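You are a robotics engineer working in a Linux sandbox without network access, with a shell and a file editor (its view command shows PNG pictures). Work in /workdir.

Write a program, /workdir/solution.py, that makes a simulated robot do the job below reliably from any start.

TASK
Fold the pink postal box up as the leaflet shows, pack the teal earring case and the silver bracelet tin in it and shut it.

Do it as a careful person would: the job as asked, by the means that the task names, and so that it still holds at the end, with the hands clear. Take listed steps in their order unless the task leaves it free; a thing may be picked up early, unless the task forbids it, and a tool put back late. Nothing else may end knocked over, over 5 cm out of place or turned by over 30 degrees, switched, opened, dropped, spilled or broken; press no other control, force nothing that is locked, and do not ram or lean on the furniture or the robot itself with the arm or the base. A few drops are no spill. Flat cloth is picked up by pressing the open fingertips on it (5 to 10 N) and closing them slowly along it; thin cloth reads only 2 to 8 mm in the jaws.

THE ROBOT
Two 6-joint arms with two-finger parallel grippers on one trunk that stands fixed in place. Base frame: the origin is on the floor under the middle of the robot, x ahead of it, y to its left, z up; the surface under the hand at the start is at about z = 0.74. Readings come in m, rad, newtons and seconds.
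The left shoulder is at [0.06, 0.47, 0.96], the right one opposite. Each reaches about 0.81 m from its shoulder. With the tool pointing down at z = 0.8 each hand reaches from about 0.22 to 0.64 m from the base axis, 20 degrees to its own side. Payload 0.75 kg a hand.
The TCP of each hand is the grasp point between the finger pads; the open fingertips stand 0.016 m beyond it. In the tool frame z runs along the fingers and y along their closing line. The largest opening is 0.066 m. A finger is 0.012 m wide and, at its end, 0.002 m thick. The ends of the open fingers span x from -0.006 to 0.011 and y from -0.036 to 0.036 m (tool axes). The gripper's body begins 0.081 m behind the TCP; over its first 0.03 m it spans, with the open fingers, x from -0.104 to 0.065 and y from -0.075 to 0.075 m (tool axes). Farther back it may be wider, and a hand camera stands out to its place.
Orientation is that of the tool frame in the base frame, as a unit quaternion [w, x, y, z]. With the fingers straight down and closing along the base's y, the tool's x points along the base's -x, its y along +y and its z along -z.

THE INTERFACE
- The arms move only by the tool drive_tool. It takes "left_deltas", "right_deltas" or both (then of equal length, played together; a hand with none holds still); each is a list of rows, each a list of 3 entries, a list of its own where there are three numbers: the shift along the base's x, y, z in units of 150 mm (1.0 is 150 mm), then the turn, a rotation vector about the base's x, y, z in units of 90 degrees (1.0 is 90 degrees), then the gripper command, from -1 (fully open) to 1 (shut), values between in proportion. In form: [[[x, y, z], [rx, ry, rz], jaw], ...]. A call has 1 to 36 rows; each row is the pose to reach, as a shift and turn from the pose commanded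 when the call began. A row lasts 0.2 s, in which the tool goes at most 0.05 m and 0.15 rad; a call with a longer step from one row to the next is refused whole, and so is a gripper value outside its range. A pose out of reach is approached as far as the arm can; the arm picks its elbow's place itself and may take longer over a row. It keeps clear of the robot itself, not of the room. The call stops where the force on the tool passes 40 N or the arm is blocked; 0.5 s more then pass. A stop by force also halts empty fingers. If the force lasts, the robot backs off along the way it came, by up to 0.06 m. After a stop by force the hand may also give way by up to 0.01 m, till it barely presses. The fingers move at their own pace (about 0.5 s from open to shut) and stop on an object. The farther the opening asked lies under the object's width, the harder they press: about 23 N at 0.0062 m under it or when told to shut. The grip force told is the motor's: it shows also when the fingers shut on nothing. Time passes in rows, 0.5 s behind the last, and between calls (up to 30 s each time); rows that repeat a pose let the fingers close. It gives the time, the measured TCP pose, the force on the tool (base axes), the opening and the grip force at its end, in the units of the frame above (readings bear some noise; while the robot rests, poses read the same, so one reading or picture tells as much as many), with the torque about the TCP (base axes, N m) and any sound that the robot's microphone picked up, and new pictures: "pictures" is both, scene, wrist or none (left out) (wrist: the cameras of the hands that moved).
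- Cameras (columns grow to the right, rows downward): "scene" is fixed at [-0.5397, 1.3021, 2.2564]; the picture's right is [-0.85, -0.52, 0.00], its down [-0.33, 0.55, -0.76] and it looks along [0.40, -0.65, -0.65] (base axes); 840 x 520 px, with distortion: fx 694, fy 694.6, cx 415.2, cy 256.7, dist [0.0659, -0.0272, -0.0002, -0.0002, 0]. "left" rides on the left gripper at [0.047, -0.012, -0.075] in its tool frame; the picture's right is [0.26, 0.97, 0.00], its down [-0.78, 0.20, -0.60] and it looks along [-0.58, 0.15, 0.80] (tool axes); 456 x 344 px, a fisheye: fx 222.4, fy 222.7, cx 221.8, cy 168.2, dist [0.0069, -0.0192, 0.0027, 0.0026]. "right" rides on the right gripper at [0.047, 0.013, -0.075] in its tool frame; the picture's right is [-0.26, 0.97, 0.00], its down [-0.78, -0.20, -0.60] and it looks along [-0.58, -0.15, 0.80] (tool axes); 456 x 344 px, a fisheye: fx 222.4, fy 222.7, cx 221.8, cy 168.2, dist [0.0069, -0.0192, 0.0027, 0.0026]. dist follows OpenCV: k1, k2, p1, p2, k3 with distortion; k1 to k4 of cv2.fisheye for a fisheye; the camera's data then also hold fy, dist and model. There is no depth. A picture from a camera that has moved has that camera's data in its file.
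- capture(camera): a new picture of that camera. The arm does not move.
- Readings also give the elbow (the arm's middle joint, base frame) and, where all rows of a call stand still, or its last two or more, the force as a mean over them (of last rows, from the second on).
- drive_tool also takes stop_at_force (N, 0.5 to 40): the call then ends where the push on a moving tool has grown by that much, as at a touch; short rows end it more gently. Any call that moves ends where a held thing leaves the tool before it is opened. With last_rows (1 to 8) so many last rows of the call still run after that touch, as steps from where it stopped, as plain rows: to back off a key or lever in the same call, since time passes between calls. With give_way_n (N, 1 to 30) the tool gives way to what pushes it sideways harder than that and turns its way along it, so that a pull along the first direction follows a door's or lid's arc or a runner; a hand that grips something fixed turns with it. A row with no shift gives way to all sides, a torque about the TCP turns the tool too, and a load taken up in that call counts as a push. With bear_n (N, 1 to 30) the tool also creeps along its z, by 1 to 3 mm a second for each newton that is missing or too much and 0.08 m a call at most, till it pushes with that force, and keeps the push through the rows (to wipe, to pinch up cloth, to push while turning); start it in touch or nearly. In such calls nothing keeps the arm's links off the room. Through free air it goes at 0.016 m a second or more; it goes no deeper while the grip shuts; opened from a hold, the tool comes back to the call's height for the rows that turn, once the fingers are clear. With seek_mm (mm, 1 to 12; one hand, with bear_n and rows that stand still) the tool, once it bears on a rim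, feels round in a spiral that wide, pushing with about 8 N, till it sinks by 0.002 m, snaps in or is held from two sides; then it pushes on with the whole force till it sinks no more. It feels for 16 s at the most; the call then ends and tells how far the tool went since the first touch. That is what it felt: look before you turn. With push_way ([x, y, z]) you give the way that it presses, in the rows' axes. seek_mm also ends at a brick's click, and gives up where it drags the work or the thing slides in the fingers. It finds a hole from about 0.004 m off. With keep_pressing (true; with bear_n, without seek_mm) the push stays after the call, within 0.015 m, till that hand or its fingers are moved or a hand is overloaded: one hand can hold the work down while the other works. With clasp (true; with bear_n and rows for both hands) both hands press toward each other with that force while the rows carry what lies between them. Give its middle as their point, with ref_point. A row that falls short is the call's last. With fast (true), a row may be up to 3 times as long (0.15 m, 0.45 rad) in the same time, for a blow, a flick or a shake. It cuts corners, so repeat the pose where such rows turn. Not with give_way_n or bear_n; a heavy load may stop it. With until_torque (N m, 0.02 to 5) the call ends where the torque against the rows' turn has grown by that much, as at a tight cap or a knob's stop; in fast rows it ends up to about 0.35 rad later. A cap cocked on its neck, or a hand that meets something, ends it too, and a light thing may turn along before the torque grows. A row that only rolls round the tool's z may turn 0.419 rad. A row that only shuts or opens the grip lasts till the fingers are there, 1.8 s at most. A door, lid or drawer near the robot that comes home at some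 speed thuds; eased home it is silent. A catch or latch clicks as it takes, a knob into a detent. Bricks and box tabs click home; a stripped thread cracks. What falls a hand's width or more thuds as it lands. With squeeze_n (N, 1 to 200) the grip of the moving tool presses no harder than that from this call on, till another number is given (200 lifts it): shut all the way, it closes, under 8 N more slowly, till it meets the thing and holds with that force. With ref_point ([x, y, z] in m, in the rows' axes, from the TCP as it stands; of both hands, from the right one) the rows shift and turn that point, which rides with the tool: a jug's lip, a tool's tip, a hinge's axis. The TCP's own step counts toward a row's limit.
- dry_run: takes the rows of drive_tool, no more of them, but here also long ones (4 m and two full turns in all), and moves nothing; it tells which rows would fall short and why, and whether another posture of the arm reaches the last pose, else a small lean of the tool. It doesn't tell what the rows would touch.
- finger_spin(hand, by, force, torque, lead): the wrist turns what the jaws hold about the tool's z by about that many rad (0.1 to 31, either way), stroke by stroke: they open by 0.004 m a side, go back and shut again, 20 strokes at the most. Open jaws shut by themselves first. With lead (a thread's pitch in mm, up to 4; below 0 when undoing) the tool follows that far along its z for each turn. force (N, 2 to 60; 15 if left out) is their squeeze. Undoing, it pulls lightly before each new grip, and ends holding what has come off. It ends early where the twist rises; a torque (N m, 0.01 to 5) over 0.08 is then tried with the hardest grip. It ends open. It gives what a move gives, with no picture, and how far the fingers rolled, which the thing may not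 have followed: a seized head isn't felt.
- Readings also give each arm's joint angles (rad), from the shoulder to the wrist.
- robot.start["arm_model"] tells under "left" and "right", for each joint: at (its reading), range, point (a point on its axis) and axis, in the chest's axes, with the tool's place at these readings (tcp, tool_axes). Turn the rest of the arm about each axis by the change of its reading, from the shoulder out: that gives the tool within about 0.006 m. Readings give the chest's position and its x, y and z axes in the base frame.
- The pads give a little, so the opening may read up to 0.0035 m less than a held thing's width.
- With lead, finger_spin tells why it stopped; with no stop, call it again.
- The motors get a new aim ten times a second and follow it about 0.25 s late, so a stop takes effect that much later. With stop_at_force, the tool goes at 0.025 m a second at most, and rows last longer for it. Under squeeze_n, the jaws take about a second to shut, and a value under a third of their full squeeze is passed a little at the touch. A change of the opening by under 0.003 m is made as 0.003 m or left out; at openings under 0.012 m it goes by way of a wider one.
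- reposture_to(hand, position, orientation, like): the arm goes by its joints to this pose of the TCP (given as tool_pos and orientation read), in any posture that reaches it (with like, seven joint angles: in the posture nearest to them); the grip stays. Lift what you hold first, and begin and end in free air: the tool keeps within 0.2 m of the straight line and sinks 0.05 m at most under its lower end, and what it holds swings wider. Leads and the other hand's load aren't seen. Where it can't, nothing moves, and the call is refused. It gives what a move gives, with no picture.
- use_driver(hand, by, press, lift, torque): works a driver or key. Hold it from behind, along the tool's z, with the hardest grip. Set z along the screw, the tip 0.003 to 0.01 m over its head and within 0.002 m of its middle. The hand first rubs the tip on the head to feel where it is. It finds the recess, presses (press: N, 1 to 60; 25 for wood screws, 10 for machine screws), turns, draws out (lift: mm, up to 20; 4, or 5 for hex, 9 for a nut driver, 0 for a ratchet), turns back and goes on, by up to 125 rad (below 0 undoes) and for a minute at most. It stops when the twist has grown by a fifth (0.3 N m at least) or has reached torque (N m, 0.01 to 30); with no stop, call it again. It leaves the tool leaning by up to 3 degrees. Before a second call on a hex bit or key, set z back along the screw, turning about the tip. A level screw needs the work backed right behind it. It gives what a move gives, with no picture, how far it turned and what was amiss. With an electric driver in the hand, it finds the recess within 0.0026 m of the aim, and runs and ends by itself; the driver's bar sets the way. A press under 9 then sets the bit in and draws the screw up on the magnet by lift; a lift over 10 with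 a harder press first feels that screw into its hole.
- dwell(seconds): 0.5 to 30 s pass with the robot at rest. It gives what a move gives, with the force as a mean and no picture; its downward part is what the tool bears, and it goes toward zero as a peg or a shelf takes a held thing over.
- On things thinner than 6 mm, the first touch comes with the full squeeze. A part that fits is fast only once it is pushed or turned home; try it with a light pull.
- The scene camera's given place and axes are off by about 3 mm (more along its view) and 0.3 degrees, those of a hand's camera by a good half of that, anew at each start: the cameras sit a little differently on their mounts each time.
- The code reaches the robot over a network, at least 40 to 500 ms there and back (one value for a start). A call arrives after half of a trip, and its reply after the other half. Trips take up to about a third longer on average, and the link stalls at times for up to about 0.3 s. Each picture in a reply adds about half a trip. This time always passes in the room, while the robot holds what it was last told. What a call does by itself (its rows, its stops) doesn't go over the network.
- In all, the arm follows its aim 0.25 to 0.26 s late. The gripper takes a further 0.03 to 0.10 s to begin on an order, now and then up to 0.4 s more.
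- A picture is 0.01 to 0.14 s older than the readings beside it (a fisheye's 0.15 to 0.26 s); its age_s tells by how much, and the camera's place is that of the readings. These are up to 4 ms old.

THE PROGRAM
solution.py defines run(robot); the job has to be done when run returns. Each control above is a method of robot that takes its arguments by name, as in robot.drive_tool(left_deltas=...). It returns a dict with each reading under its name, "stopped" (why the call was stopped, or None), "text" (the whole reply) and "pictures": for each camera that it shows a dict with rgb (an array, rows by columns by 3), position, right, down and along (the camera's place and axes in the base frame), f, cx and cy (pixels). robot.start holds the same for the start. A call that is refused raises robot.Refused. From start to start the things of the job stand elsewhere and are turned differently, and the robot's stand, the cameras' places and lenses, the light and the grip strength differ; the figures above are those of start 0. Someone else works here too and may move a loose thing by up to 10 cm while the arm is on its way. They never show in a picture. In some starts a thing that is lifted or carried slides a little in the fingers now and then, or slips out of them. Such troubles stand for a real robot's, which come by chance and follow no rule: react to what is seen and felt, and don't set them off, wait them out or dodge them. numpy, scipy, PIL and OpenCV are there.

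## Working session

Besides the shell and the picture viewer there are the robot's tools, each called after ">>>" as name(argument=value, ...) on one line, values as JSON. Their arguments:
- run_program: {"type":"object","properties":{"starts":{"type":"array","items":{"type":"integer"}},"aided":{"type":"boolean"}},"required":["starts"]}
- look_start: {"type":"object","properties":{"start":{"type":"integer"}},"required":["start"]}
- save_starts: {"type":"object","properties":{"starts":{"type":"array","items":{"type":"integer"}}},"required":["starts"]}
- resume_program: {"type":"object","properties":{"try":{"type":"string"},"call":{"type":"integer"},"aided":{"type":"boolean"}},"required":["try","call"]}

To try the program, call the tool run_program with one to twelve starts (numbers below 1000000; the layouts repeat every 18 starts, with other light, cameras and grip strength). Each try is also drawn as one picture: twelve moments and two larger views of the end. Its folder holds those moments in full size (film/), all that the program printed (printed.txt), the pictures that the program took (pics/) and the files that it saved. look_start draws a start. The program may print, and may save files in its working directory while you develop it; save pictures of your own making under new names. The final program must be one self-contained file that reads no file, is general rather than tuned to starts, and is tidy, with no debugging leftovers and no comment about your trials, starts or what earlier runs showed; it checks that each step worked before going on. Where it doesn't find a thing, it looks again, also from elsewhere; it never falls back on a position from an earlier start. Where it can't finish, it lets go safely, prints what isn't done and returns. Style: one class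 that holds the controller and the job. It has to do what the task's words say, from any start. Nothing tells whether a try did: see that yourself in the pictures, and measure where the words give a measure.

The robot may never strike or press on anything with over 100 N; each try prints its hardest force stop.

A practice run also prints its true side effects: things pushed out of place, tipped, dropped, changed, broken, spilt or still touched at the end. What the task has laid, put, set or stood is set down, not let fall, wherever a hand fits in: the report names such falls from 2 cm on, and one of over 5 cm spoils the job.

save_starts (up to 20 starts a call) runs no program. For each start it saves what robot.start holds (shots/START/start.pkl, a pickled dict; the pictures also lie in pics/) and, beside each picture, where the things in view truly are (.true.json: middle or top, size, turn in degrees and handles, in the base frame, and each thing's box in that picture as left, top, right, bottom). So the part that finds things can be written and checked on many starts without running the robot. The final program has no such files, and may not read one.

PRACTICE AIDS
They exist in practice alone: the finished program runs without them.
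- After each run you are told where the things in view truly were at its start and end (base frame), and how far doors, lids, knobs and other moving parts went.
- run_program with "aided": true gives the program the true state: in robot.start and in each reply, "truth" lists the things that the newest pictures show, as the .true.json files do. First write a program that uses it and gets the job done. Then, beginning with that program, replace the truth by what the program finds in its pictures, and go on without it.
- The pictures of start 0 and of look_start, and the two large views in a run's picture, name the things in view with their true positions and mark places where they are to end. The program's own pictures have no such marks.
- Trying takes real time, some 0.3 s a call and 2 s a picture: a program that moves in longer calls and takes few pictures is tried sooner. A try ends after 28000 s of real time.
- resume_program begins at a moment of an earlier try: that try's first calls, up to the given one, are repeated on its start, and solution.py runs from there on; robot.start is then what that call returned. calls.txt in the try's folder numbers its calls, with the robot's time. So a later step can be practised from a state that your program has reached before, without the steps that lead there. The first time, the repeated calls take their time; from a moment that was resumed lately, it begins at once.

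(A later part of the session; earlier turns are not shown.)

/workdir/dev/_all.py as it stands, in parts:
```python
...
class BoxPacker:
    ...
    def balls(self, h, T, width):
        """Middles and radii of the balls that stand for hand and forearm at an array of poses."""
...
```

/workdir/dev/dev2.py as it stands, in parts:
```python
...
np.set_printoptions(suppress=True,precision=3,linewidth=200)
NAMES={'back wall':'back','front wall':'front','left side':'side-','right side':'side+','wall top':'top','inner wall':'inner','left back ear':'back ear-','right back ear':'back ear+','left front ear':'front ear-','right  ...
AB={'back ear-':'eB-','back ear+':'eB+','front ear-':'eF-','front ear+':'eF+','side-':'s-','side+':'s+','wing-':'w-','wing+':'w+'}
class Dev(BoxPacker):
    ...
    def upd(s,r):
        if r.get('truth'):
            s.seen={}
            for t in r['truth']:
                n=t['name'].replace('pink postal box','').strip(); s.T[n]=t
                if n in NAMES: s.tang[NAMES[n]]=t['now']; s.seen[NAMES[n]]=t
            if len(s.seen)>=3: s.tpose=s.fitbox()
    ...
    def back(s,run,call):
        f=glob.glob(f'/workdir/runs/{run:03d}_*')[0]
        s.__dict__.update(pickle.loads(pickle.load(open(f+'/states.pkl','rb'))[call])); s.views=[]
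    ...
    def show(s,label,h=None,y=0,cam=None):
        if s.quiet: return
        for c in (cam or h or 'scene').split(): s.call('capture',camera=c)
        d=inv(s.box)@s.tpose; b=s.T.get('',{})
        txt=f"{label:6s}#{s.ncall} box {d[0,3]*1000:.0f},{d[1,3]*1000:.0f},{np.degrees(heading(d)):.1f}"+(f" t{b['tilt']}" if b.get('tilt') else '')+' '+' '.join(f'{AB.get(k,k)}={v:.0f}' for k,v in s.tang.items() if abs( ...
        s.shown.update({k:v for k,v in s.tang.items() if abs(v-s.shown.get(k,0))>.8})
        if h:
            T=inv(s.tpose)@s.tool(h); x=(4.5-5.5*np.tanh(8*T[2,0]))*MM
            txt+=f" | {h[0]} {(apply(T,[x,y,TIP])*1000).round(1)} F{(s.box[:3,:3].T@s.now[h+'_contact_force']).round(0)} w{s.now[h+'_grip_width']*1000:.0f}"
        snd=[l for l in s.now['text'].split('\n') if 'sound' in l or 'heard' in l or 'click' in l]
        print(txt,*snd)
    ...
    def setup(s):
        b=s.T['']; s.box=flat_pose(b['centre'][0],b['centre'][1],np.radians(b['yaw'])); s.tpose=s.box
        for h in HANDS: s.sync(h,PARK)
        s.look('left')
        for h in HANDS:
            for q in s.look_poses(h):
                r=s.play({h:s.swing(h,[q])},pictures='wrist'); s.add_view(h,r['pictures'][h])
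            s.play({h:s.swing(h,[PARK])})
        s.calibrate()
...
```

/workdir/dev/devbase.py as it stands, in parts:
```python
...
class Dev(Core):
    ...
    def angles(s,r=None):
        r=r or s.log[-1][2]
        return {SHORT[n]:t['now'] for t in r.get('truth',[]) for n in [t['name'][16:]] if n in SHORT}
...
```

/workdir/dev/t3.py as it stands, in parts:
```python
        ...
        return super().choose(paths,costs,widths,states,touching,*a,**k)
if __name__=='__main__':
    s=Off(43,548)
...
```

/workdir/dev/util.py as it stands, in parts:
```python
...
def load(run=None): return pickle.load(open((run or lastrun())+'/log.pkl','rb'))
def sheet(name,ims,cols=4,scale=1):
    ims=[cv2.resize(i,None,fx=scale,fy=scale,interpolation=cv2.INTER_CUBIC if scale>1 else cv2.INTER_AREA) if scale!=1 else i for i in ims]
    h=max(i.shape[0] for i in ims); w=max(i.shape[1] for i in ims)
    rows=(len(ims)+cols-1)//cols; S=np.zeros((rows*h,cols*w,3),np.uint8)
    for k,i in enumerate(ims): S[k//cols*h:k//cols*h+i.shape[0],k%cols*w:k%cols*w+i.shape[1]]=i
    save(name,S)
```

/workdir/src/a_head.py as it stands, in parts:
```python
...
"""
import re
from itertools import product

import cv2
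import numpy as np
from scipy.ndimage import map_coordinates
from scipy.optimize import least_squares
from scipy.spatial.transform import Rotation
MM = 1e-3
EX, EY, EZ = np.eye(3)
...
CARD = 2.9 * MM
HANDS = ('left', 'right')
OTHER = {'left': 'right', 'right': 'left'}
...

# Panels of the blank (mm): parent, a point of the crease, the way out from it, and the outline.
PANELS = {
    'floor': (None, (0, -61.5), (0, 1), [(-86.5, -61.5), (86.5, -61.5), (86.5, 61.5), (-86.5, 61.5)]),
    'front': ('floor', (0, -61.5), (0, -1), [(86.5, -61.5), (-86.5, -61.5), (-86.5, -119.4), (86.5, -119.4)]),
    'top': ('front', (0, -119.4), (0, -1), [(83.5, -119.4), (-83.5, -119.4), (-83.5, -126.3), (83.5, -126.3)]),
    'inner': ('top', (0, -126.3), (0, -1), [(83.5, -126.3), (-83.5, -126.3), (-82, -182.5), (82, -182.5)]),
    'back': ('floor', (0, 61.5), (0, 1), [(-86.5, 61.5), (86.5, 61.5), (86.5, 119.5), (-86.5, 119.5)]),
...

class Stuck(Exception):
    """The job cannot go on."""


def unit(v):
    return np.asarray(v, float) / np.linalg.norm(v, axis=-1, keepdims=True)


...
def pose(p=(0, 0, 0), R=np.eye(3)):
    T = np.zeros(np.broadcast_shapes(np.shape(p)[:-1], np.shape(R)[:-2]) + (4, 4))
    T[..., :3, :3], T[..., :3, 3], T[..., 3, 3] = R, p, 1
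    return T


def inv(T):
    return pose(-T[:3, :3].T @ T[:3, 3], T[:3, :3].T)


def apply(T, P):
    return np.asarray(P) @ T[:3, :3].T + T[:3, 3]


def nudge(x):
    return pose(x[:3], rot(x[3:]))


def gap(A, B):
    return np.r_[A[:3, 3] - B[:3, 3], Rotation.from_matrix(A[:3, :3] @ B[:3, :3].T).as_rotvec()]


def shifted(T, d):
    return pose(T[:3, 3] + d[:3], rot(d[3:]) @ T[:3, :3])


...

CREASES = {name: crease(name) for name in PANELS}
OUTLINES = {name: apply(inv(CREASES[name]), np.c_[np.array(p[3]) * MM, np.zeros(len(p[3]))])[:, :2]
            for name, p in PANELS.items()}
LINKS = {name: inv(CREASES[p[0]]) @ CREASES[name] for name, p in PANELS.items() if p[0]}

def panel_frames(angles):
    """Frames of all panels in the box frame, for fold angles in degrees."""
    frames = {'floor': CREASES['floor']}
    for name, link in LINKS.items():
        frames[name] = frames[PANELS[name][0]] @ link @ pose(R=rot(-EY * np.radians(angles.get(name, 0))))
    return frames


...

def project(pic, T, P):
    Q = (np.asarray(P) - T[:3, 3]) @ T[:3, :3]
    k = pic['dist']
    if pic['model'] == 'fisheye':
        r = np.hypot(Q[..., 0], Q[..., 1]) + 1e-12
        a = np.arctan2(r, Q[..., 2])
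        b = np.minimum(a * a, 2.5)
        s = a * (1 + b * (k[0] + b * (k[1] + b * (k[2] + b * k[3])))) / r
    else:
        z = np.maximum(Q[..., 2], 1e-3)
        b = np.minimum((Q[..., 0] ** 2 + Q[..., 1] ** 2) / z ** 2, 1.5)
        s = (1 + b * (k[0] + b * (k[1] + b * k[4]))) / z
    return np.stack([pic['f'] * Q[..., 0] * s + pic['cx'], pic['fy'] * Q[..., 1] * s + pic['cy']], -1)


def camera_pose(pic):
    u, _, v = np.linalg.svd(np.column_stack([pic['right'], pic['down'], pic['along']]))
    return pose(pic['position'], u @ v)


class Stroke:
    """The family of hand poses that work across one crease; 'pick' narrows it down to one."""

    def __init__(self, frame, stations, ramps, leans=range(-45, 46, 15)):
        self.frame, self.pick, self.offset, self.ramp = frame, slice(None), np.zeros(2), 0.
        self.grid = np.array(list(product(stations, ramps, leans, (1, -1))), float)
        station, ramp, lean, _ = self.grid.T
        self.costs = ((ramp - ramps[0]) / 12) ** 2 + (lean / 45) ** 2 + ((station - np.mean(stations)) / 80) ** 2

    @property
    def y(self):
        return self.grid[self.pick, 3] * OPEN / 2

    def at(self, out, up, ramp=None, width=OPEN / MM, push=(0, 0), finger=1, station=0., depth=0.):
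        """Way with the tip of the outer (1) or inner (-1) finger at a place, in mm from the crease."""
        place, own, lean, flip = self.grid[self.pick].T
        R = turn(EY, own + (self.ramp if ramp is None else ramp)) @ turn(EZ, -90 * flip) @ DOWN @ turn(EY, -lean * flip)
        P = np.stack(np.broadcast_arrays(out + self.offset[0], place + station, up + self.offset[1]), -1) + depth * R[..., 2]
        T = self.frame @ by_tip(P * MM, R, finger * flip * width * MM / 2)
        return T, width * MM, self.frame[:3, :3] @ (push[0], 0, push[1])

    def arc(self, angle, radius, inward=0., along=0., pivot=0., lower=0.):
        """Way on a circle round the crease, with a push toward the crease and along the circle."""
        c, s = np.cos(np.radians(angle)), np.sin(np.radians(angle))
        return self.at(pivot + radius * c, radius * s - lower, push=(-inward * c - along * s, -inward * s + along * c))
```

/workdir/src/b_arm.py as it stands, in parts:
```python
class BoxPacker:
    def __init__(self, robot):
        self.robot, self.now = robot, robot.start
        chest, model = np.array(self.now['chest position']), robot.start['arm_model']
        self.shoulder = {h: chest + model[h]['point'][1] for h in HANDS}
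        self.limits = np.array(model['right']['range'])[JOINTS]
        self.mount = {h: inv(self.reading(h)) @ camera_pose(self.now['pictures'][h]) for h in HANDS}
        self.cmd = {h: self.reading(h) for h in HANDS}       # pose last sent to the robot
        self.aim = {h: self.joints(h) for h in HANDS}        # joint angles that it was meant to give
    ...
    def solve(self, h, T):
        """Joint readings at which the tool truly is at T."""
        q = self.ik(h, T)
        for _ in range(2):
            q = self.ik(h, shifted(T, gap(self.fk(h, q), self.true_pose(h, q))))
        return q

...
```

View /workdir/pics/viz.png

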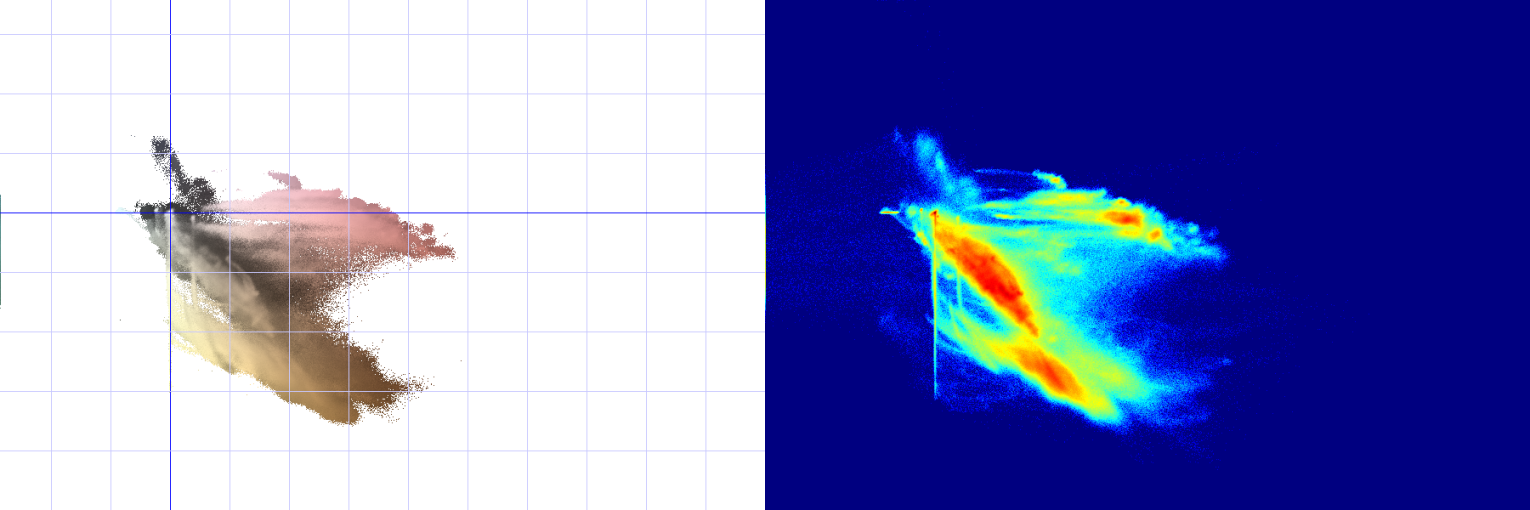

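```bash
cd /workdir; python3 - <<'EOF'
p='src/a_head.py'; s=open(p).read()
a=s.index("def project(pic"); b=s.index("class Stroke:"); c=s.index("class BoxPacker:")
stroke=s[b:c]; init=s[c:]
open('src/a_head.py','w').write(s[:a]+stroke)
open('src/b_arm.py','w').write(init+open('src/b_arm.py').read()) if False else None
arm=open('src/b_arm.py').read(); open('src/b_arm.py','w').write(init+arm)
open('src/a_view.py','w').write('''def camera_pose(pic):
    u, _, v = np.linalg.svd(np.column_stack([pic['right'], pic['down'], pic['along']]))
    return pose(pic['position'], u @ v)


def rims(step=.006):
    """Points along the panels' rims: panel's number, place, outward direction, and the crease's number (0: cut)."""
    rows = []
    for k, name in enumerate(NAMES):
        joined = [k] + [j for j, child in enumerate(NAMES) if PANELS[child][0] == name]
        for a, b in zip(OUTLINES[name], np.roll(OUTLINES[name], -1, 0)):
            middle = apply(CREASES[name], np.r_[(a + b) / 2, 0])
            on = [j for j in joined if j and abs(apply(inv(CREASES[NAMES[j]]), middle)[0]) < 1e-4]
            n, out = int(np.linalg.norm(b - a) / step), unit(b - a)[::-1] * [1, -1]
            rows += [(k, *(a + (b - a) * (i + .5) / n), 0, *out, 0, max(on, default=0)) for i in range(n)]
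    rows = np.array(rows)
    return rows[:, 0].astype(int), rows[:, 1:4], rows[:, 4:7], rows[:, 7].astype(int)


def fences(outline):
    """The half planes of a convex outline, padded to eight."""
    out = unit(np.roll(outline, -1, 0) - outline)[:, ::-1] * [1, -1]
    return np.resize(np.c_[out, -(out * outline).sum(1)], (8, 3))


def lineage(name):
    return {name} | lineage(PANELS[name][0]) if name else set()


RIM_PANEL, RIM_POINT, RIM_OUT, RIM_CREASE = rims()
FENCES = np.array([fences(OUTLINES[name]) for name in NAMES])
MOVED_BY = np.array([[crease in lineage(name) for crease in NAMES[1:]] for name in NAMES])


def first_hit(frames, eye, P, margin=0.):
    """For rays from the eye through points: the first panel met (-1: none), and how far beyond the point."""
    R, origin = frames[:, :3, :3], frames[:, :3, 3]
    e, d = np.einsum('kij,ki->kj', R, eye - origin), unit(P - eye) @ R
    t = (np.sign(e[:, 2:]) * CARD / 2 - e[:, 2:]) / (d[..., 2] + 1e-12)
    at = e[:, None, :2] + t[..., None] * d[..., :2]
    inside = (at @ np.swapaxes(FENCES[..., :2], 1, 2) + FENCES[:, None, :, 2]).max(-1) < margin
    t = np.where(inside & (t > 0), t, np.inf)
    return np.where(np.isfinite(t.min(0)), t.argmin(0), -1), t.min(0) - np.linalg.norm(P - eye, axis=1)


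class View:
    """A wrist picture, the pose of its camera, and what its colours tell."""

    def __init__(self, pic, T):
        self.pic, self.T = pic, T
        rgb = cv2.GaussianBlur(pic['rgb'].astype(np.float32), (0, 0), .7)
        level = rgb.mean(-1)
        self.red, self.blue = ((rgb[..., k] - rgb[..., 1]) / (level + 20) for k in (0, 2))
        self.pink, self.light = self.blue + .6 * self.red, np.log(level + 10)
        self.wood = np.clip((-.12 - self.blue + .15 * self.red) / .06, 0, 1)
        self.card = np.clip((self.pink - .025) / .05, -1, 1) * (rgb.min(-1) < 235)
        self.dark = (level < .4 * np.percentile(level, 80)) & (self.red < .4)
        self.hidden = np.zeros(level.shape, np.uint8)
        self.cover = cv2.dilate(cv2.morphologyEx(np.uint8(self.dark), cv2.MORPH_OPEN, np.ones((5, 5))), np.ones((5, 5)))

    def project(self, P, T=None):
        T = self.T if T is None else T
        Q, k = (np.asarray(P) - T[:3, 3]) @ T[:3, :3], self.pic['dist']
        r = np.hypot(Q[..., 0], Q[..., 1]) + 1e-12
        a = np.arctan2(r, Q[..., 2])
        b = np.minimum(a * a, 2)
        s = a * (1 + b * (k[0] + b * (k[1] + b * (k[2] + b * k[3])))) / r
        return Q[..., :2] * s[..., None] * (self.pic['f'], self.pic['fy']) + (self.pic['cx'], self.pic['cy'])

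    @staticmethod
    def read(image, uv, outside=0.):
        flat = np.float32(uv).reshape(-1, 2)
        grid = np.resize(flat, (len(flat) // 4096 + 1, min(len(flat), 4096), 2))
        out = cv2.remap(np.float32(image), grid, None, cv2.INTER_LINEAR, borderValue=[outside] * 4)
        return out.reshape((-1,) + image.shape[2:])[:len(flat)].reshape(uv.shape[:-1] + image.shape[2:])

    def fill(self, image, P, T=None, value=1):
        cv2.fillPoly(image, [np.int32(self.project(P, T) * 8)], value, shift=3)

    def hide_robot(self, fingers, P, r):
        """Leave out the own fingers, the other arm's balls and the black corners."""
        for finger in fingers:
            cv2.fillConvexPoly(self.hidden, cv2.convexHull(np.int32(self.project(finger))), 1)
        for uv, size in zip(self.project(P), self.pic['f'] * (r + .006) / np.linalg.norm(P - self.T[:3, 3], axis=1)):
            cv2.circle(self.hidden, (int(uv[0]), int(uv[1])), int(1.15 * size), 1, -1)
        v, u = np.indices(self.hidden.shape)
        self.hidden = cv2.dilate(self.hidden | (np.hypot(u - self.pic['cx'], v - self.pic['cy']) > 222), np.ones((7, 7)))
        self.cover |= self.hidden

    def overlap(self, frames, T):
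        """Pink minus other pixels within the box's outline."""
        mask = np.zeros_like(self.hidden)
        for frame, outline in zip(frames, FINE_OUTLINES):
            self.fill(mask, apply(frame, outline), T)
        return self.card[mask > self.cover].sum()

    def edges(self, frames, T):
        """The box's edges that show from T: rim numbers, points, pixels, normals in the picture, and which end the pink."""
        eye, R = T[:3, 3], frames[RIM_PANEL, :3, :3]
        P = (R @ RIM_POINT[..., None])[..., 0] + frames[RIM_PANEL, :3, 3]
        out, ray = (R @ RIM_OUT[..., None])[..., 0], unit(P - eye)
        face = -np.sign((ray * R[..., 2]).sum(1))[:, None] * R[..., 2]
        P = P + face * CARD / 2
        across = np.cross(np.cross(out, face), ray)
        across = unit(across) * np.sign((across * out).sum(1))[:, None]
        reach = np.linalg.norm(P - eye, axis=1) / self.pic['f']
        _, before = first_hit(frames, eye, P + across * reach[:, None] * -2, .001)
        beyond, depth = first_hit(frames, eye, P + across * (reach * 3 + CARD)[:, None], .001)
        slope = -(ray * face).sum(1)
        own, _ = first_hit(frames, eye, P - out * .002)
        parallel = np.abs((frames[beyond, :3, 2] * face).sum(1)) > .9
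        level = parallel & (np.abs(((P - frames[beyond, :3, 3]) * face).sum(1)) < .004) & (beyond >= 0)
        band = (RIM_CREASE == 0) & (-(ray * out).sum(1) * CARD > 1.5 * reach)
        uv = self.project(P, T)
        shows = (own == RIM_PANEL) & (slope > .1) & ~level & ((beyond < 0) | band | ~parallel) \\
            & ((depth > -.01) | (RIM_CREASE > 0)) & (self.read(self.cover, uv, 1) == 0)
        i = np.flatnonzero(shows)
        along = unit(self.project(P[i] + np.cross(out[i], face[i]) * 1e-4, T) - uv[i])[:, ::-1] * [1, -1]
        normal = along * np.sign(((self.project(P[i] + across[i] * 1e-4, T) - uv[i]) * along).sum(1))[:, None]
        return i, P[i], uv[i], normal, ((beyond < 0) | band)[i]

    def steps(self, uv, normal, ends, reach):
        """How well the picture shows each edge at offsets along its normal."""
        offsets = np.arange(-reach - 1.5, reach + 1.6, .5)
        at = uv[:, None, None] + normal[:, None, None] * offsets[:, None, None] \\
            + (normal[:, ::-1] * [1, -1])[:, None, None] * np.arange(-3, 4, 1.5)[:, None]
        seen = self.read(np.dstack([self.pink, self.light, 1. - self.cover]), at).mean(2)
        inner, outer = (seen[:, :-6] + seen[:, 1:-5]) / 2, (seen[:, 6:] + seen[:, 5:-1]) / 2
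        drop = (inner[..., 0] - outer[..., 0]) / .12 * np.clip((inner[..., 0] + .02) / .05, 0, 1)
        shade = np.abs(inner[..., 1] - outer[..., 1]) / .25 * (np.minimum(inner[..., 0], outer[..., 0]) > .02)
        return offsets[3:-3], np.where(ends[:, None], drop, shade) * (np.minimum(inner[..., 2], outer[..., 2]) > .99)


def box_frames(box, angles):
    return box @ np.array(list(panel_frames(angles).values()))


def fit_box(views, box, angles, doubt, rounds=7):
    """Fit the box's edges to views. 'doubt' holds how far x, y, yaw, each angle and each camera may be off (m, rad).

    Gives the box's pose, its angles, the cameras' poses, a score, the share of edges found, and the doubt left.
    """
    n, start = len(NAMES) + 2, np.radians([angles[name] for name in NAMES[1:]])
    x = np.zeros(len(doubt))
    for k in range(rounds + 1):
        B = box @ nudge(np.r_[x[:2], 0, 0, 0, x[2]])
        bent = dict(zip(NAMES[1:], np.degrees(start + x[3:n])))
        frames, cameras = box_frames(B, bent), [shifted(v.T, d) for v, d in zip(views, x[n:].reshape(-1, 6))]
        rows = []
        for j, (view, T) in enumerate(zip(views, cameras)):
            i, P, uv, normal, ends = view.edges(frames, T)
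            if not len(i):
                continue
            g = np.stack([((view.project(P + 1e-5 * e, T) - uv) * normal).sum(1) for e in np.eye(3)], 1) / 1e-5
            J = np.zeros((len(i), len(x)))
            J[:, :3] = np.c_[g @ box[:3, :2], np.cross(P - B[:3, 3], g)[:, 2]]
            J[:, 3:n] = -(np.cross(P[:, None] - frames[1:, :3, 3], g[:, None]) * frames[1:, :3, 1]).sum(2) * MOVED_BY[RIM_PANEL[i]]
            J[:, n + 6 * j:n + 6 * j + 6] = -np.c_[g, np.cross(P - T[:3, 3], g)]
            width = np.clip(np.linalg.norm(J * doubt, axis=1), 2, 16) * .6 ** k + 1
            offsets, strength = view.steps(uv, normal, ends, np.ceil(2.2 * width.max()))
            peak = (strength[:, 1:-1] >= strength[:, :-2]) & (strength[:, 1:-1] > strength[:, 2:])
            merit = peak * np.tanh(strength[:, 1:-1]) * np.exp(-.5 * (offsets[1:-1] / width[:, None] / 1.3) ** 2)
            best = merit.argmax(1) + 1
            a, b, c = (strength[np.arange(len(i)), best + d] for d in (-1, 0, 1))
            found = (merit.max(1) > .05) & (b > .35)
            rows.append((J, offsets[best] + np.clip((a - c) / (a - 2 * b + c - 1e-9), -1, 1) / 4,
                         found * np.minimum(b, 1) * np.where(ends, 1, .4), width, ends))
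        if not rows:
            return Fit(box, angles, cameras, -np.inf, 0., 0, np.diag(doubt ** -2.))
        J, error, weight, width, ends = map(np.concatenate, zip(*rows))
        step = np.zeros(len(x))
        for scale in (1.5, .7, .5, .5):
            w = weight / (1 + ((error - J @ step) / (scale * width)) ** 2) / (1.5 * width) ** 2
            info = (J.T * w) @ J + np.diag(doubt ** -2.)
            step = np.linalg.solve(info, (J.T * w) @ error - x / doubt ** 2)
        x += step * (k < rounds)
    hit = (weight > 0) & (np.abs(error) < 1.5)
    score = sum(v.overlap(frames, T) for v, T in zip(views, cameras)) / 30 + (hit - np.where(ends, .6, .4)).sum()
    return Fit(B, bent, cameras, score, hit[ends].sum() / max(ends.sum(), 1), hit.sum(), info)


''')
p='src/a_head.py'; s=open(p).read()
s=s.replace("import re\n","import re\nfrom collections import namedtuple\n").replace("from scipy.ndimage import map_coordinates\n","")
s=s.replace("CREASES = {name","NAMES = list(PANELS)\nCREASES = {name")
s=s.replace("LINKS = {name","FINE_OUTLINES = [np.c_[np.linspace(o, np.roll(o, -1, 0), 4, False, axis=1).reshape(-1, 2), np.zeros(4 * len(o))]\n                 for o in OUTLINES.values()]\nLINKS = {name")
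s=s.replace("class Stuck(Exception):","Fit = namedtuple('Fit', 'box angles cameras score share count info')\n\n\nclass Stuck(Exception):")
s=s.replace("# Panels of the blank","""# Corners of a finger (mm, tool frame, y from its pad).
FINGER = np.array([(x, y, z) for z, xs, thick in ((16, (-2, 11), 3), (-20, (-15, 22), 15), (-57, (-29, 32), 27), (-75, (-29, 32), 45))
                   for x in xs for y in (0, thick)]) * MM

# Panels of the blank""")
open(p,'w').write(s)
p='dev/dev2.py'; s=open(p).read()
s=s.replace("NAMES={'back wall'","TN={'back wall'").replace("if n in NAMES: s.tang[NAMES[n]]=t['now']; s.seen[NAMES[n]]=t","if n in TN: s.tang[TN[n]]=t['now']; s.seen[TN[n]]=t")
open(p,'w').write(s)
EOF
cd dev; cat > p1.py <<'EOF'
from dev2 import *
import util
def mkview(s,e,h):
    r,d=e[2],e[3]; pic=r['pictures'][h]; T=d['tool'][h]@s.mount[h]@nudge(d['calib'][h][14:]); v=View(pic,T)
    w=d['w']; g=OTHER[h]
    P,rr=s.balls(g,d['tool'][g],w[g])
    v.hide_robot([apply(d['tool'][h],(FINGER+EY*w[h]/2)*[1,k,1]) for k in(1,-1)],P,rr); return v
def drawfit(v,box,ang,T,sc=2):
    im=v.pic['rgb'].copy(); im[v.cover>0]=im[v.cover>0]//2+np.uint8([0,0,60]); im=cv2.resize(im,None,fx=sc,fy=sc,interpolation=cv2.INTER_CUBIC)
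    i,P,uv,n,ends=v.edges(box_frames(box,ang),T)
    if len(i):
      off,st=v.steps(uv,n,ends,2)
      for u,e,k in zip(uv,ends,st.max(1)): cv2.circle(im,tuple(np.int32((u*sc+(sc-1)/2)*8)),10,((0,255,0) if e else (0,200,255)) if k>.35 else (255,0,0),-1,cv2.LINE_AA,3)
    return im
def logs(run):
    log,mount=util.load(glob.glob(f'/workdir/runs/{run:03d}_*')[0]); w={h:.066 for h in HANDS}
    for e in log[1:]:
        for h in HANDS:
            if h+'_grip_width' in e[2]: w[h]=e[2][h+'_grip_width']
        e[3]['w']=dict(w)
    return log
def doubts(nv,free=(),pos=.008,yaw=3,a=12,b=2): return np.r_[pos,pos,np.radians(yaw),np.radians([a if n in free else b for n in NAMES[1:]]),np.tile([.0015]*3+[.007]*3,nv)]
if __name__=='__main__':
    s=Dev.__new__(Dev); s.back(43,548); ims=[]
    for run,n in ((35,42),(35,89),(42,339),(48,575),(51,656),(35,17)):
        log=logs(run); e=[e for e in log[1:] if e[3]['n']>=n and e[2].get('pictures')][0]; h=[k for k in e[2]['pictures'] if k!='scene'][0]
        v=mkview(s,e,h); d=e[3]; ang={k:d['tang'].get(k,0) for k in NAMES[1:]}
        t=time.time(); f=fit_box([v],d['tpose'],ang,doubts(1)); 
        print(run,n,round(time.time()-t,2),(gap(v.T@inv(f.cameras[0])@f.box,d['tpose'])*[1e3,1e3,1e3,57,57,57]).round(1),round(f.score),round(f.share,2),f.count,{k:round(f.angles[k]-ang[k],1) for k in ang if abs(f.angles[k]-ang[k])>1})
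        ims.append(drawfit(v,f.box,f.angles,f.cameras[0]))
    util.sheet('viz',ims,cols=3,scale=.7)
EOF
python3 p1.py
```

```text
Traceback (most recent call last):
  File "<stdin>", line 2, in <module>
ValueError: substring not found
Traceback (most recent call last):
  File "/workdir/dev/p1.py", line 27, in <module>
    v=mkview(s,e,h); d=e[3]; ang={k:d['tang'].get(k,0) for k in NAMES[1:]}
  File "/workdir/dev/p1.py", line 4, in mkview
    r,d=e[2],e[3]; pic=r['pictures'][h]; T=d['tool'][h]@s.mount[h]@nudge(d['calib'][h][14:]); v=View(pic,T)
                                                                                                ^^^^
NameError: name 'View' is not defined
```

View /workdir/pics/viz.png

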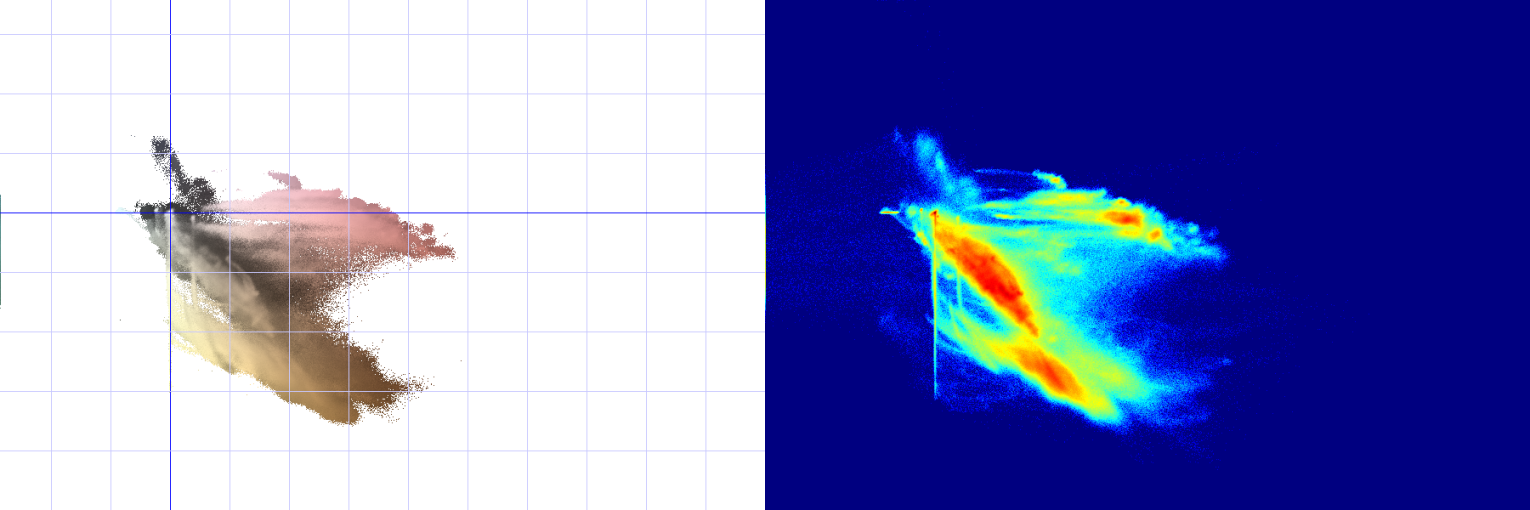

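```bash
ls -t /tmp/bash_jobs.*/ | head -3; d=$(ls -td /tmp/bash_jobs.*/* | sed -n 2p); ls -la $d; grep -rl "def first_hit" /tmp 2>/dev/null | head; cd /workdir; grep -n "^class\|^def project" src/*.py
```

```text
fc3d0d5a5a88
total 48
drwxr-xr-x  9 agent agent 4096 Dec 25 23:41 .
drwxr-xr-x 22 root  root  4096 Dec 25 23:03 ..
drwxr-xr-x  3 agent agent 4096 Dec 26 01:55 dev
drwxr-xr-x  2 agent agent 4096 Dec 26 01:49 pics
drwxr-xr-x 53 agent agent 4096 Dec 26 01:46 runs
drwxr-xr-x 20 agent agent 4096 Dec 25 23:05 shots
drwxr-xr-x  2 agent agent 4096 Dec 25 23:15 snaps
-rw-r--r--  1 agent agent  309 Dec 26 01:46 solution.py
drwxr-xr-x  2 agent agent 4096 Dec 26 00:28 src
drwxr-xr-x  3 agent agent 4096 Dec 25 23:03 start0
src/a_head.py:59:class Stuck(Exception):
src/a_head.py:147:def project(pic, T, P):
src/a_head.py:167:class Stroke:
src/b_arm.py:1:class BoxPacker:
```

Create /workdir/src/a_view.py:
```python
def camera_pose(pic):
    u, _, v = np.linalg.svd(np.column_stack([pic['right'], pic['down'], pic['along']]))
    return pose(pic['position'], u @ v)


def rims(step=.006):
    """Points along the panels' rims: panel's number, place, outward direction, and the crease's number (0: cut)."""
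    rows = []
    for k, name in enumerate(NAMES):
        joined = [k] + [j for j, child in enumerate(NAMES) if PANELS[child][0] == name]
        for a, b in zip(OUTLINES[name], np.roll(OUTLINES[name], -1, 0)):
            middle = apply(CREASES[name], np.r_[(a + b) / 2, 0])
            on = [j for j in joined if j and abs(apply(inv(CREASES[NAMES[j]]), middle)[0]) < 1e-4]
            n, out = int(np.linalg.norm(b - a) / step), unit(b - a)[::-1] * [1, -1]
            rows += [(k, *(a + (b - a) * (i + .5) / n), 0, *out, 0, max(on, default=0)) for i in range(n)]
    rows = np.array(rows)
    return rows[:, 0].astype(int), rows[:, 1:4], rows[:, 4:7], rows[:, 7].astype(int)


def fences(outline):
    """The half planes of a convex outline, padded to eight."""
    out = unit(np.roll(outline, -1, 0) - outline)[:, ::-1] * [1, -1]
    return np.resize(np.c_[out, -(out * outline).sum(1)], (8, 3))


def lineage(name):
    return {name} | lineage(PANELS[name][0]) if name else set()


RIM_PANEL, RIM_POINT, RIM_OUT, RIM_CREASE = rims()
FENCES = np.array([fences(OUTLINES[name]) for name in NAMES])
MOVED_BY = np.array([[crease in lineage(name) for crease in NAMES[1:]] for name in NAMES])
FINE_OUTLINES = [np.c_[np.linspace(o, np.roll(o, -1, 0), 4, False, axis=1).reshape(-1, 2), np.zeros(4 * len(o))]
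                 for o in OUTLINES.values()]


def box_frames(box, angles):
    return box @ np.array(list(panel_frames(angles).values()))


def first_hit(frames, eye, P, margin=0.):
    """For rays from the eye through points: the first panel met (-1: none), and how far beyond the point."""
    R, origin = frames[:, :3, :3], frames[:, :3, 3]
    e, d = np.einsum('kij,ki->kj', R, eye - origin), unit(P - eye) @ R
    t = (np.sign(e[:, 2:]) * CARD / 2 - e[:, 2:]) / (d[..., 2] + 1e-12)
    at = e[:, None, :2] + t[..., None] * d[..., :2]
    inside = (at @ np.swapaxes(FENCES[..., :2], 1, 2) + FENCES[:, None, :, 2]).max(-1) < margin
    t = np.where(inside & (t > 0), t, np.inf)
    return np.where(np.isfinite(t.min(0)), t.argmin(0), -1), t.min(0) - np.linalg.norm(P - eye, axis=1)


class View:
    """A wrist picture, the pose of its camera, and what its colours tell."""

    def __init__(self, pic, T):
        self.pic, self.T = pic, T
        rgb = cv2.GaussianBlur(pic['rgb'].astype(np.float32), (0, 0), .7)
        level = rgb.mean(-1)
        self.red, self.blue = ((rgb[..., k] - rgb[..., 1]) / (level + 20) for k in (0, 2))
        self.pink, self.light = self.blue + .6 * self.red, np.log(level + 10)
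        self.wood = np.clip((-.12 - self.blue + .15 * self.red) / .06, 0, 1)
        self.card = np.clip((self.pink - .025) / .05, -1, 1) * (rgb.min(-1) < 235)
        self.dark = (level < .4 * np.percentile(level, 80)) & (self.red < .4)
        self.hidden = np.zeros(level.shape, np.uint8)
        self.cover = cv2.dilate(cv2.morphologyEx(np.uint8(self.dark), cv2.MORPH_OPEN, np.ones((5, 5))), np.ones((5, 5)))

    def project(self, P, T=None):
        T = self.T if T is None else T
        Q, k = (np.asarray(P) - T[:3, 3]) @ T[:3, :3], self.pic['dist']
        r = np.hypot(Q[..., 0], Q[..., 1]) + 1e-12
        a = np.arctan2(r, Q[..., 2])
        b = np.minimum(a * a, 2)
        s = a * (1 + b * (k[0] + b * (k[1] + b * (k[2] + b * k[3])))) / r
        return Q[..., :2] * s[..., None] * (self.pic['f'], self.pic['fy']) + (self.pic['cx'], self.pic['cy'])

    @staticmethod
    def read(image, uv, outside=0.):
        flat = np.float32(uv).reshape(-1, 2)
        grid = np.resize(flat, (len(flat) // 4096 + 1, min(len(flat), 4096), 2))
        out = cv2.remap(np.float32(image), grid, None, cv2.INTER_LINEAR, borderValue=[outside] * 4)
        return out.reshape((-1,) + image.shape[2:])[:len(flat)].reshape(uv.shape[:-1] + image.shape[2:])

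    def fill(self, image, P, T=None, value=1):
        cv2.fillPoly(image, [np.int32(self.project(P, T) * 8)], value, shift=3)

    def hide_robot(self, fingers, P, r):
        """Leave out the own fingers, the other arm's balls and the black corners."""
        for finger in fingers:
            cv2.fillConvexPoly(self.hidden, cv2.convexHull(np.int32(self.project(finger))), 1)
        for uv, size in zip(self.project(P), self.pic['f'] * (r + .004) / np.linalg.norm(P - self.T[:3, 3], axis=1)):
            cv2.circle(self.hidden, (int(uv[0]), int(uv[1])), int(1.1 * size), 1, -1)
        v, u = np.indices(self.hidden.shape)
        self.hidden = cv2.dilate(self.hidden | (np.hypot(u - self.pic['cx'], v - self.pic['cy']) > 222), np.ones((7, 7)))
        self.cover |= self.hidden

    def overlap(self, frames, T):
        """Pink minus other pixels within the box's outline."""
        mask = np.zeros_like(self.hidden)
        for frame, outline in zip(frames, FINE_OUTLINES):
            self.fill(mask, apply(frame, outline), T)
        return self.card[mask > self.cover].sum()

    def edges(self, frames, T):
        """The box's edges that show from T: rim numbers, points, pixels, normals in the picture, and which end the pink."""
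        eye, R = T[:3, 3], frames[RIM_PANEL, :3, :3]
        P = (R @ RIM_POINT[..., None])[..., 0] + frames[RIM_PANEL, :3, 3]
        out, ray = (R @ RIM_OUT[..., None])[..., 0], unit(P - eye)
        face = -np.sign((ray * R[..., 2]).sum(1))[:, None] * R[..., 2]
        P = P + face * CARD / 2
        across = unit(np.cross(np.cross(out, face), ray))
        across *= np.sign((across * out).sum(1))[:, None]
        pixel = np.linalg.norm(P - eye, axis=1) / self.pic['f']
        own, _ = first_hit(frames, eye, P - out * .002)
        beyond, depth = first_hit(frames, eye, P + across * (2 * pixel + CARD)[:, None], .001)
        parallel = np.abs((frames[beyond, :3, 2] * face).sum(1)) > .9
        level = parallel & (np.abs(((P - frames[beyond, :3, 3]) * face).sum(1)) < .004) & (beyond >= 0)
        band = (RIM_CREASE == 0) & (-(ray * out).sum(1) * CARD > 1.5 * pixel)
        uv = self.project(P, T)
        i = np.flatnonzero((own == RIM_PANEL) & (-(ray * face).sum(1) > .1) & ~level & ((beyond < 0) | band | ~parallel)
                           & ((depth > -.01) | (RIM_CREASE > 0)) & (self.read(self.cover, uv, 1) == 0))
        along = unit(self.project(P[i] + np.cross(out[i], face[i]) * 1e-4, T) - uv[i])[:, ::-1] * [1, -1]
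        normal = along * np.sign(((self.project(P[i] + across[i] * 1e-4, T) - uv[i]) * along).sum(1))[:, None]
        return i, P[i], uv[i], normal, ((beyond < 0) | band)[i]

    def steps(self, uv, normal, ends, reach):
        """How well the picture shows each edge at offsets along its normal."""
        offsets = np.arange(-reach - 1.5, reach + 1.6, .5)
        at = uv[:, None, None] + normal[:, None, None] * offsets[:, None, None] \
            + (normal[:, ::-1] * [1, -1])[:, None, None] * np.arange(-3, 4, 1.5)[:, None]
        seen = self.read(np.dstack([self.pink, self.light, 1. - self.cover]), at).mean(2)
        inner, outer = (seen[:, :-6] + seen[:, 1:-5]) / 2, (seen[:, 6:] + seen[:, 5:-1]) / 2
        drop = (inner[..., 0] - outer[..., 0]) / .12 * np.clip((inner[..., 0] + .02) / .05, 0, 1)
        shade = np.abs(inner[..., 1] - outer[..., 1]) / .25 * (np.minimum(inner[..., 0], outer[..., 0]) > .02)
        return offsets[3:-3], np.where(ends[:, None], drop, shade) * (np.minimum(inner[..., 2], outer[..., 2]) > .99)


def fit_box(views, box, angles, doubt, rounds=7):
    """Fit the box's edges to views. 'doubt' holds how far x, y, yaw, each angle and each camera may be off (m, rad)."""
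    n, start = len(NAMES) + 2, np.radians([angles[name] for name in NAMES[1:]])
    x = np.zeros(len(doubt))
    for k in range(rounds + 1):
        B = box @ nudge(np.r_[x[:2], 0, 0, 0, x[2]])
        bent = dict(zip(NAMES[1:], np.degrees(start + x[3:n])))
        frames, cameras = box_frames(B, bent), [shifted(v.T, d) for v, d in zip(views, x[n:].reshape(-1, 6))]
        rows = []
        for j, (view, T) in enumerate(zip(views, cameras)):
            i, P, uv, normal, ends = view.edges(frames, T)
            if not len(i):
                continue
            g = np.stack([((view.project(P + 1e-5 * e, T) - uv) * normal).sum(1) for e in np.eye(3)], 1) / 1e-5
            J = np.zeros((len(i), len(x)))
            J[:, :3] = np.c_[g @ box[:3, :2], np.cross(P - B[:3, 3], g)[:, 2]]
            J[:, 3:n] = -(np.cross(P[:, None] - frames[1:, :3, 3], g[:, None]) * frames[1:, :3, 1]).sum(2) * MOVED_BY[RIM_PANEL[i]]
            J[:, n + 6 * j:n + 6 * j + 6] = -np.c_[g, np.cross(P - T[:3, 3], g)]
            width = np.clip(np.linalg.norm(J * doubt, axis=1), 2, 16) * .6 ** k + 1
            offsets, strength = view.steps(uv, normal, ends, np.ceil(2.2 * width.max()))
            peak = (strength[:, 1:-1] >= strength[:, :-2]) & (strength[:, 1:-1] > strength[:, 2:])
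            merit = peak * np.tanh(strength[:, 1:-1]) * np.exp(-.5 * (offsets[1:-1] / width[:, None] / 1.3) ** 2)
            best = merit.argmax(1) + 1
            a, b, c = (strength[np.arange(len(i)), best + d] for d in (-1, 0, 1))
            found = (merit.max(1) > .05) & (b > .35)
            rows.append((J, offsets[best] + np.clip((a - c) / (a - 2 * b + c - 1e-9), -1, 1) / 4,
                         found * np.minimum(b, 1) * np.where(ends, 1, .4), width, ends))
        if not rows:
            return Fit(box, angles, cameras, -np.inf, 0., 0, np.diag(doubt ** -2.))
        J, error, weight, width, ends = map(np.concatenate, zip(*rows))
        step = np.zeros(len(x))
        for scale in (1.5, .7, .5, .5):
            w = weight / (1 + ((error - J @ step) / (scale * width)) ** 2) / (1.5 * width) ** 2
            info = (J.T * w) @ J + np.diag(doubt ** -2.)
            step = np.linalg.solve(info, (J.T * w) @ error - x / doubt ** 2)
        x += step
    hit = (weight > 0) & (np.abs(error) < 1.5)
    score = sum(v.overlap(frames, T) for v, T in zip(views, cameras)) / 30 + (hit - np.where(ends, .6, .4)).sum()
    return Fit(B, bent, cameras, score, hit[ends].sum() / max(ends.sum(), 1), hit.sum(), info)
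```

```text
New file created successfully at /workdir/src/a_view.py
```

```bash
cd /workdir; (git init -q . 2>/dev/null && printf 'runs\nshots\npics\nsnaps\nstart0\n__pycache__\n' > .gitignore && git add -A >/dev/null && git -c user.name=a -c user.email=a@b commit -qm aided && echo git ok) || (mkdir -p bak/1; cp -r src dev bak/1)
python3 - <<'EOF'
p='src/a_head.py'; s=open(p).read()
a=s.index("def project(pic"); b=s.index("class Stroke:")
s=s[:a]+s[b:]
s=s.replace("import re\n","import re\nfrom collections import namedtuple\n").replace("from scipy.ndimage import map_coordinates\n","")
s=s.replace("CREASES = {name","NAMES = list(PANELS)\nCREASES = {name")
s=s.replace("class Stuck(Exception):","Fit = namedtuple('Fit', 'box angles cameras score share count info')\n\n\nclass Stuck(Exception):")
s=s.replace("# Panels of the blank","""# Corners of a finger (tool frame, y from its pad).
FINGER = np.array([(x, y, z) for z, xs, thick in ((16, (-2, 11), 3), (-20, (-15, 22), 15), (-57, (-29, 32), 27), (-75, (-29, 32), 45))
                   for x in xs for y in (0, thick)]) * MM

# Panels of the blank""")
open(p,'w').write(s)
p='dev/dev2.py'; s=open(p).read()
s=s.replace("NAMES={'back wall'","TN={'back wall'").replace("if n in NAMES: s.tang[NAMES[n]]=t['now']; s.seen[NAMES[n]]=t","if n in TN: s.tang[TN[n]]=t['now']; s.seen[TN[n]]=t")
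open(p,'w').write(s)
EOF
cd dev; python3 p1.py
```

```text
35 42 0.05 [-0.4 -0.3 -0.6  0.1  0.   0.2] 2128 0.76 54 {}
35 89 0.04 [-0.7  0.5 -0.1 -0.  -0.   0.1] 385 0.86 42 {}
42 339 0.04 [ 0.8  0.4 -0.1  0.  -0.  -0. ] 779 1.0 50 {}
48 575 0.06 [-2.6 -2.5 -0.5 -0.1  0.  -0.4] 789 0.89 183 {}
51 656 0.04 [-0.1 -0.6 -0.8  0.1  0.   0.2] 675 0.96 44 {'front': np.float64(-1.3)}
35 17 0.04 [ 0.3  0.1  0.9 -0.1 -0.1  0.3] 1445 0.86 78 {'back ear+': np.float64(1.3)}
```

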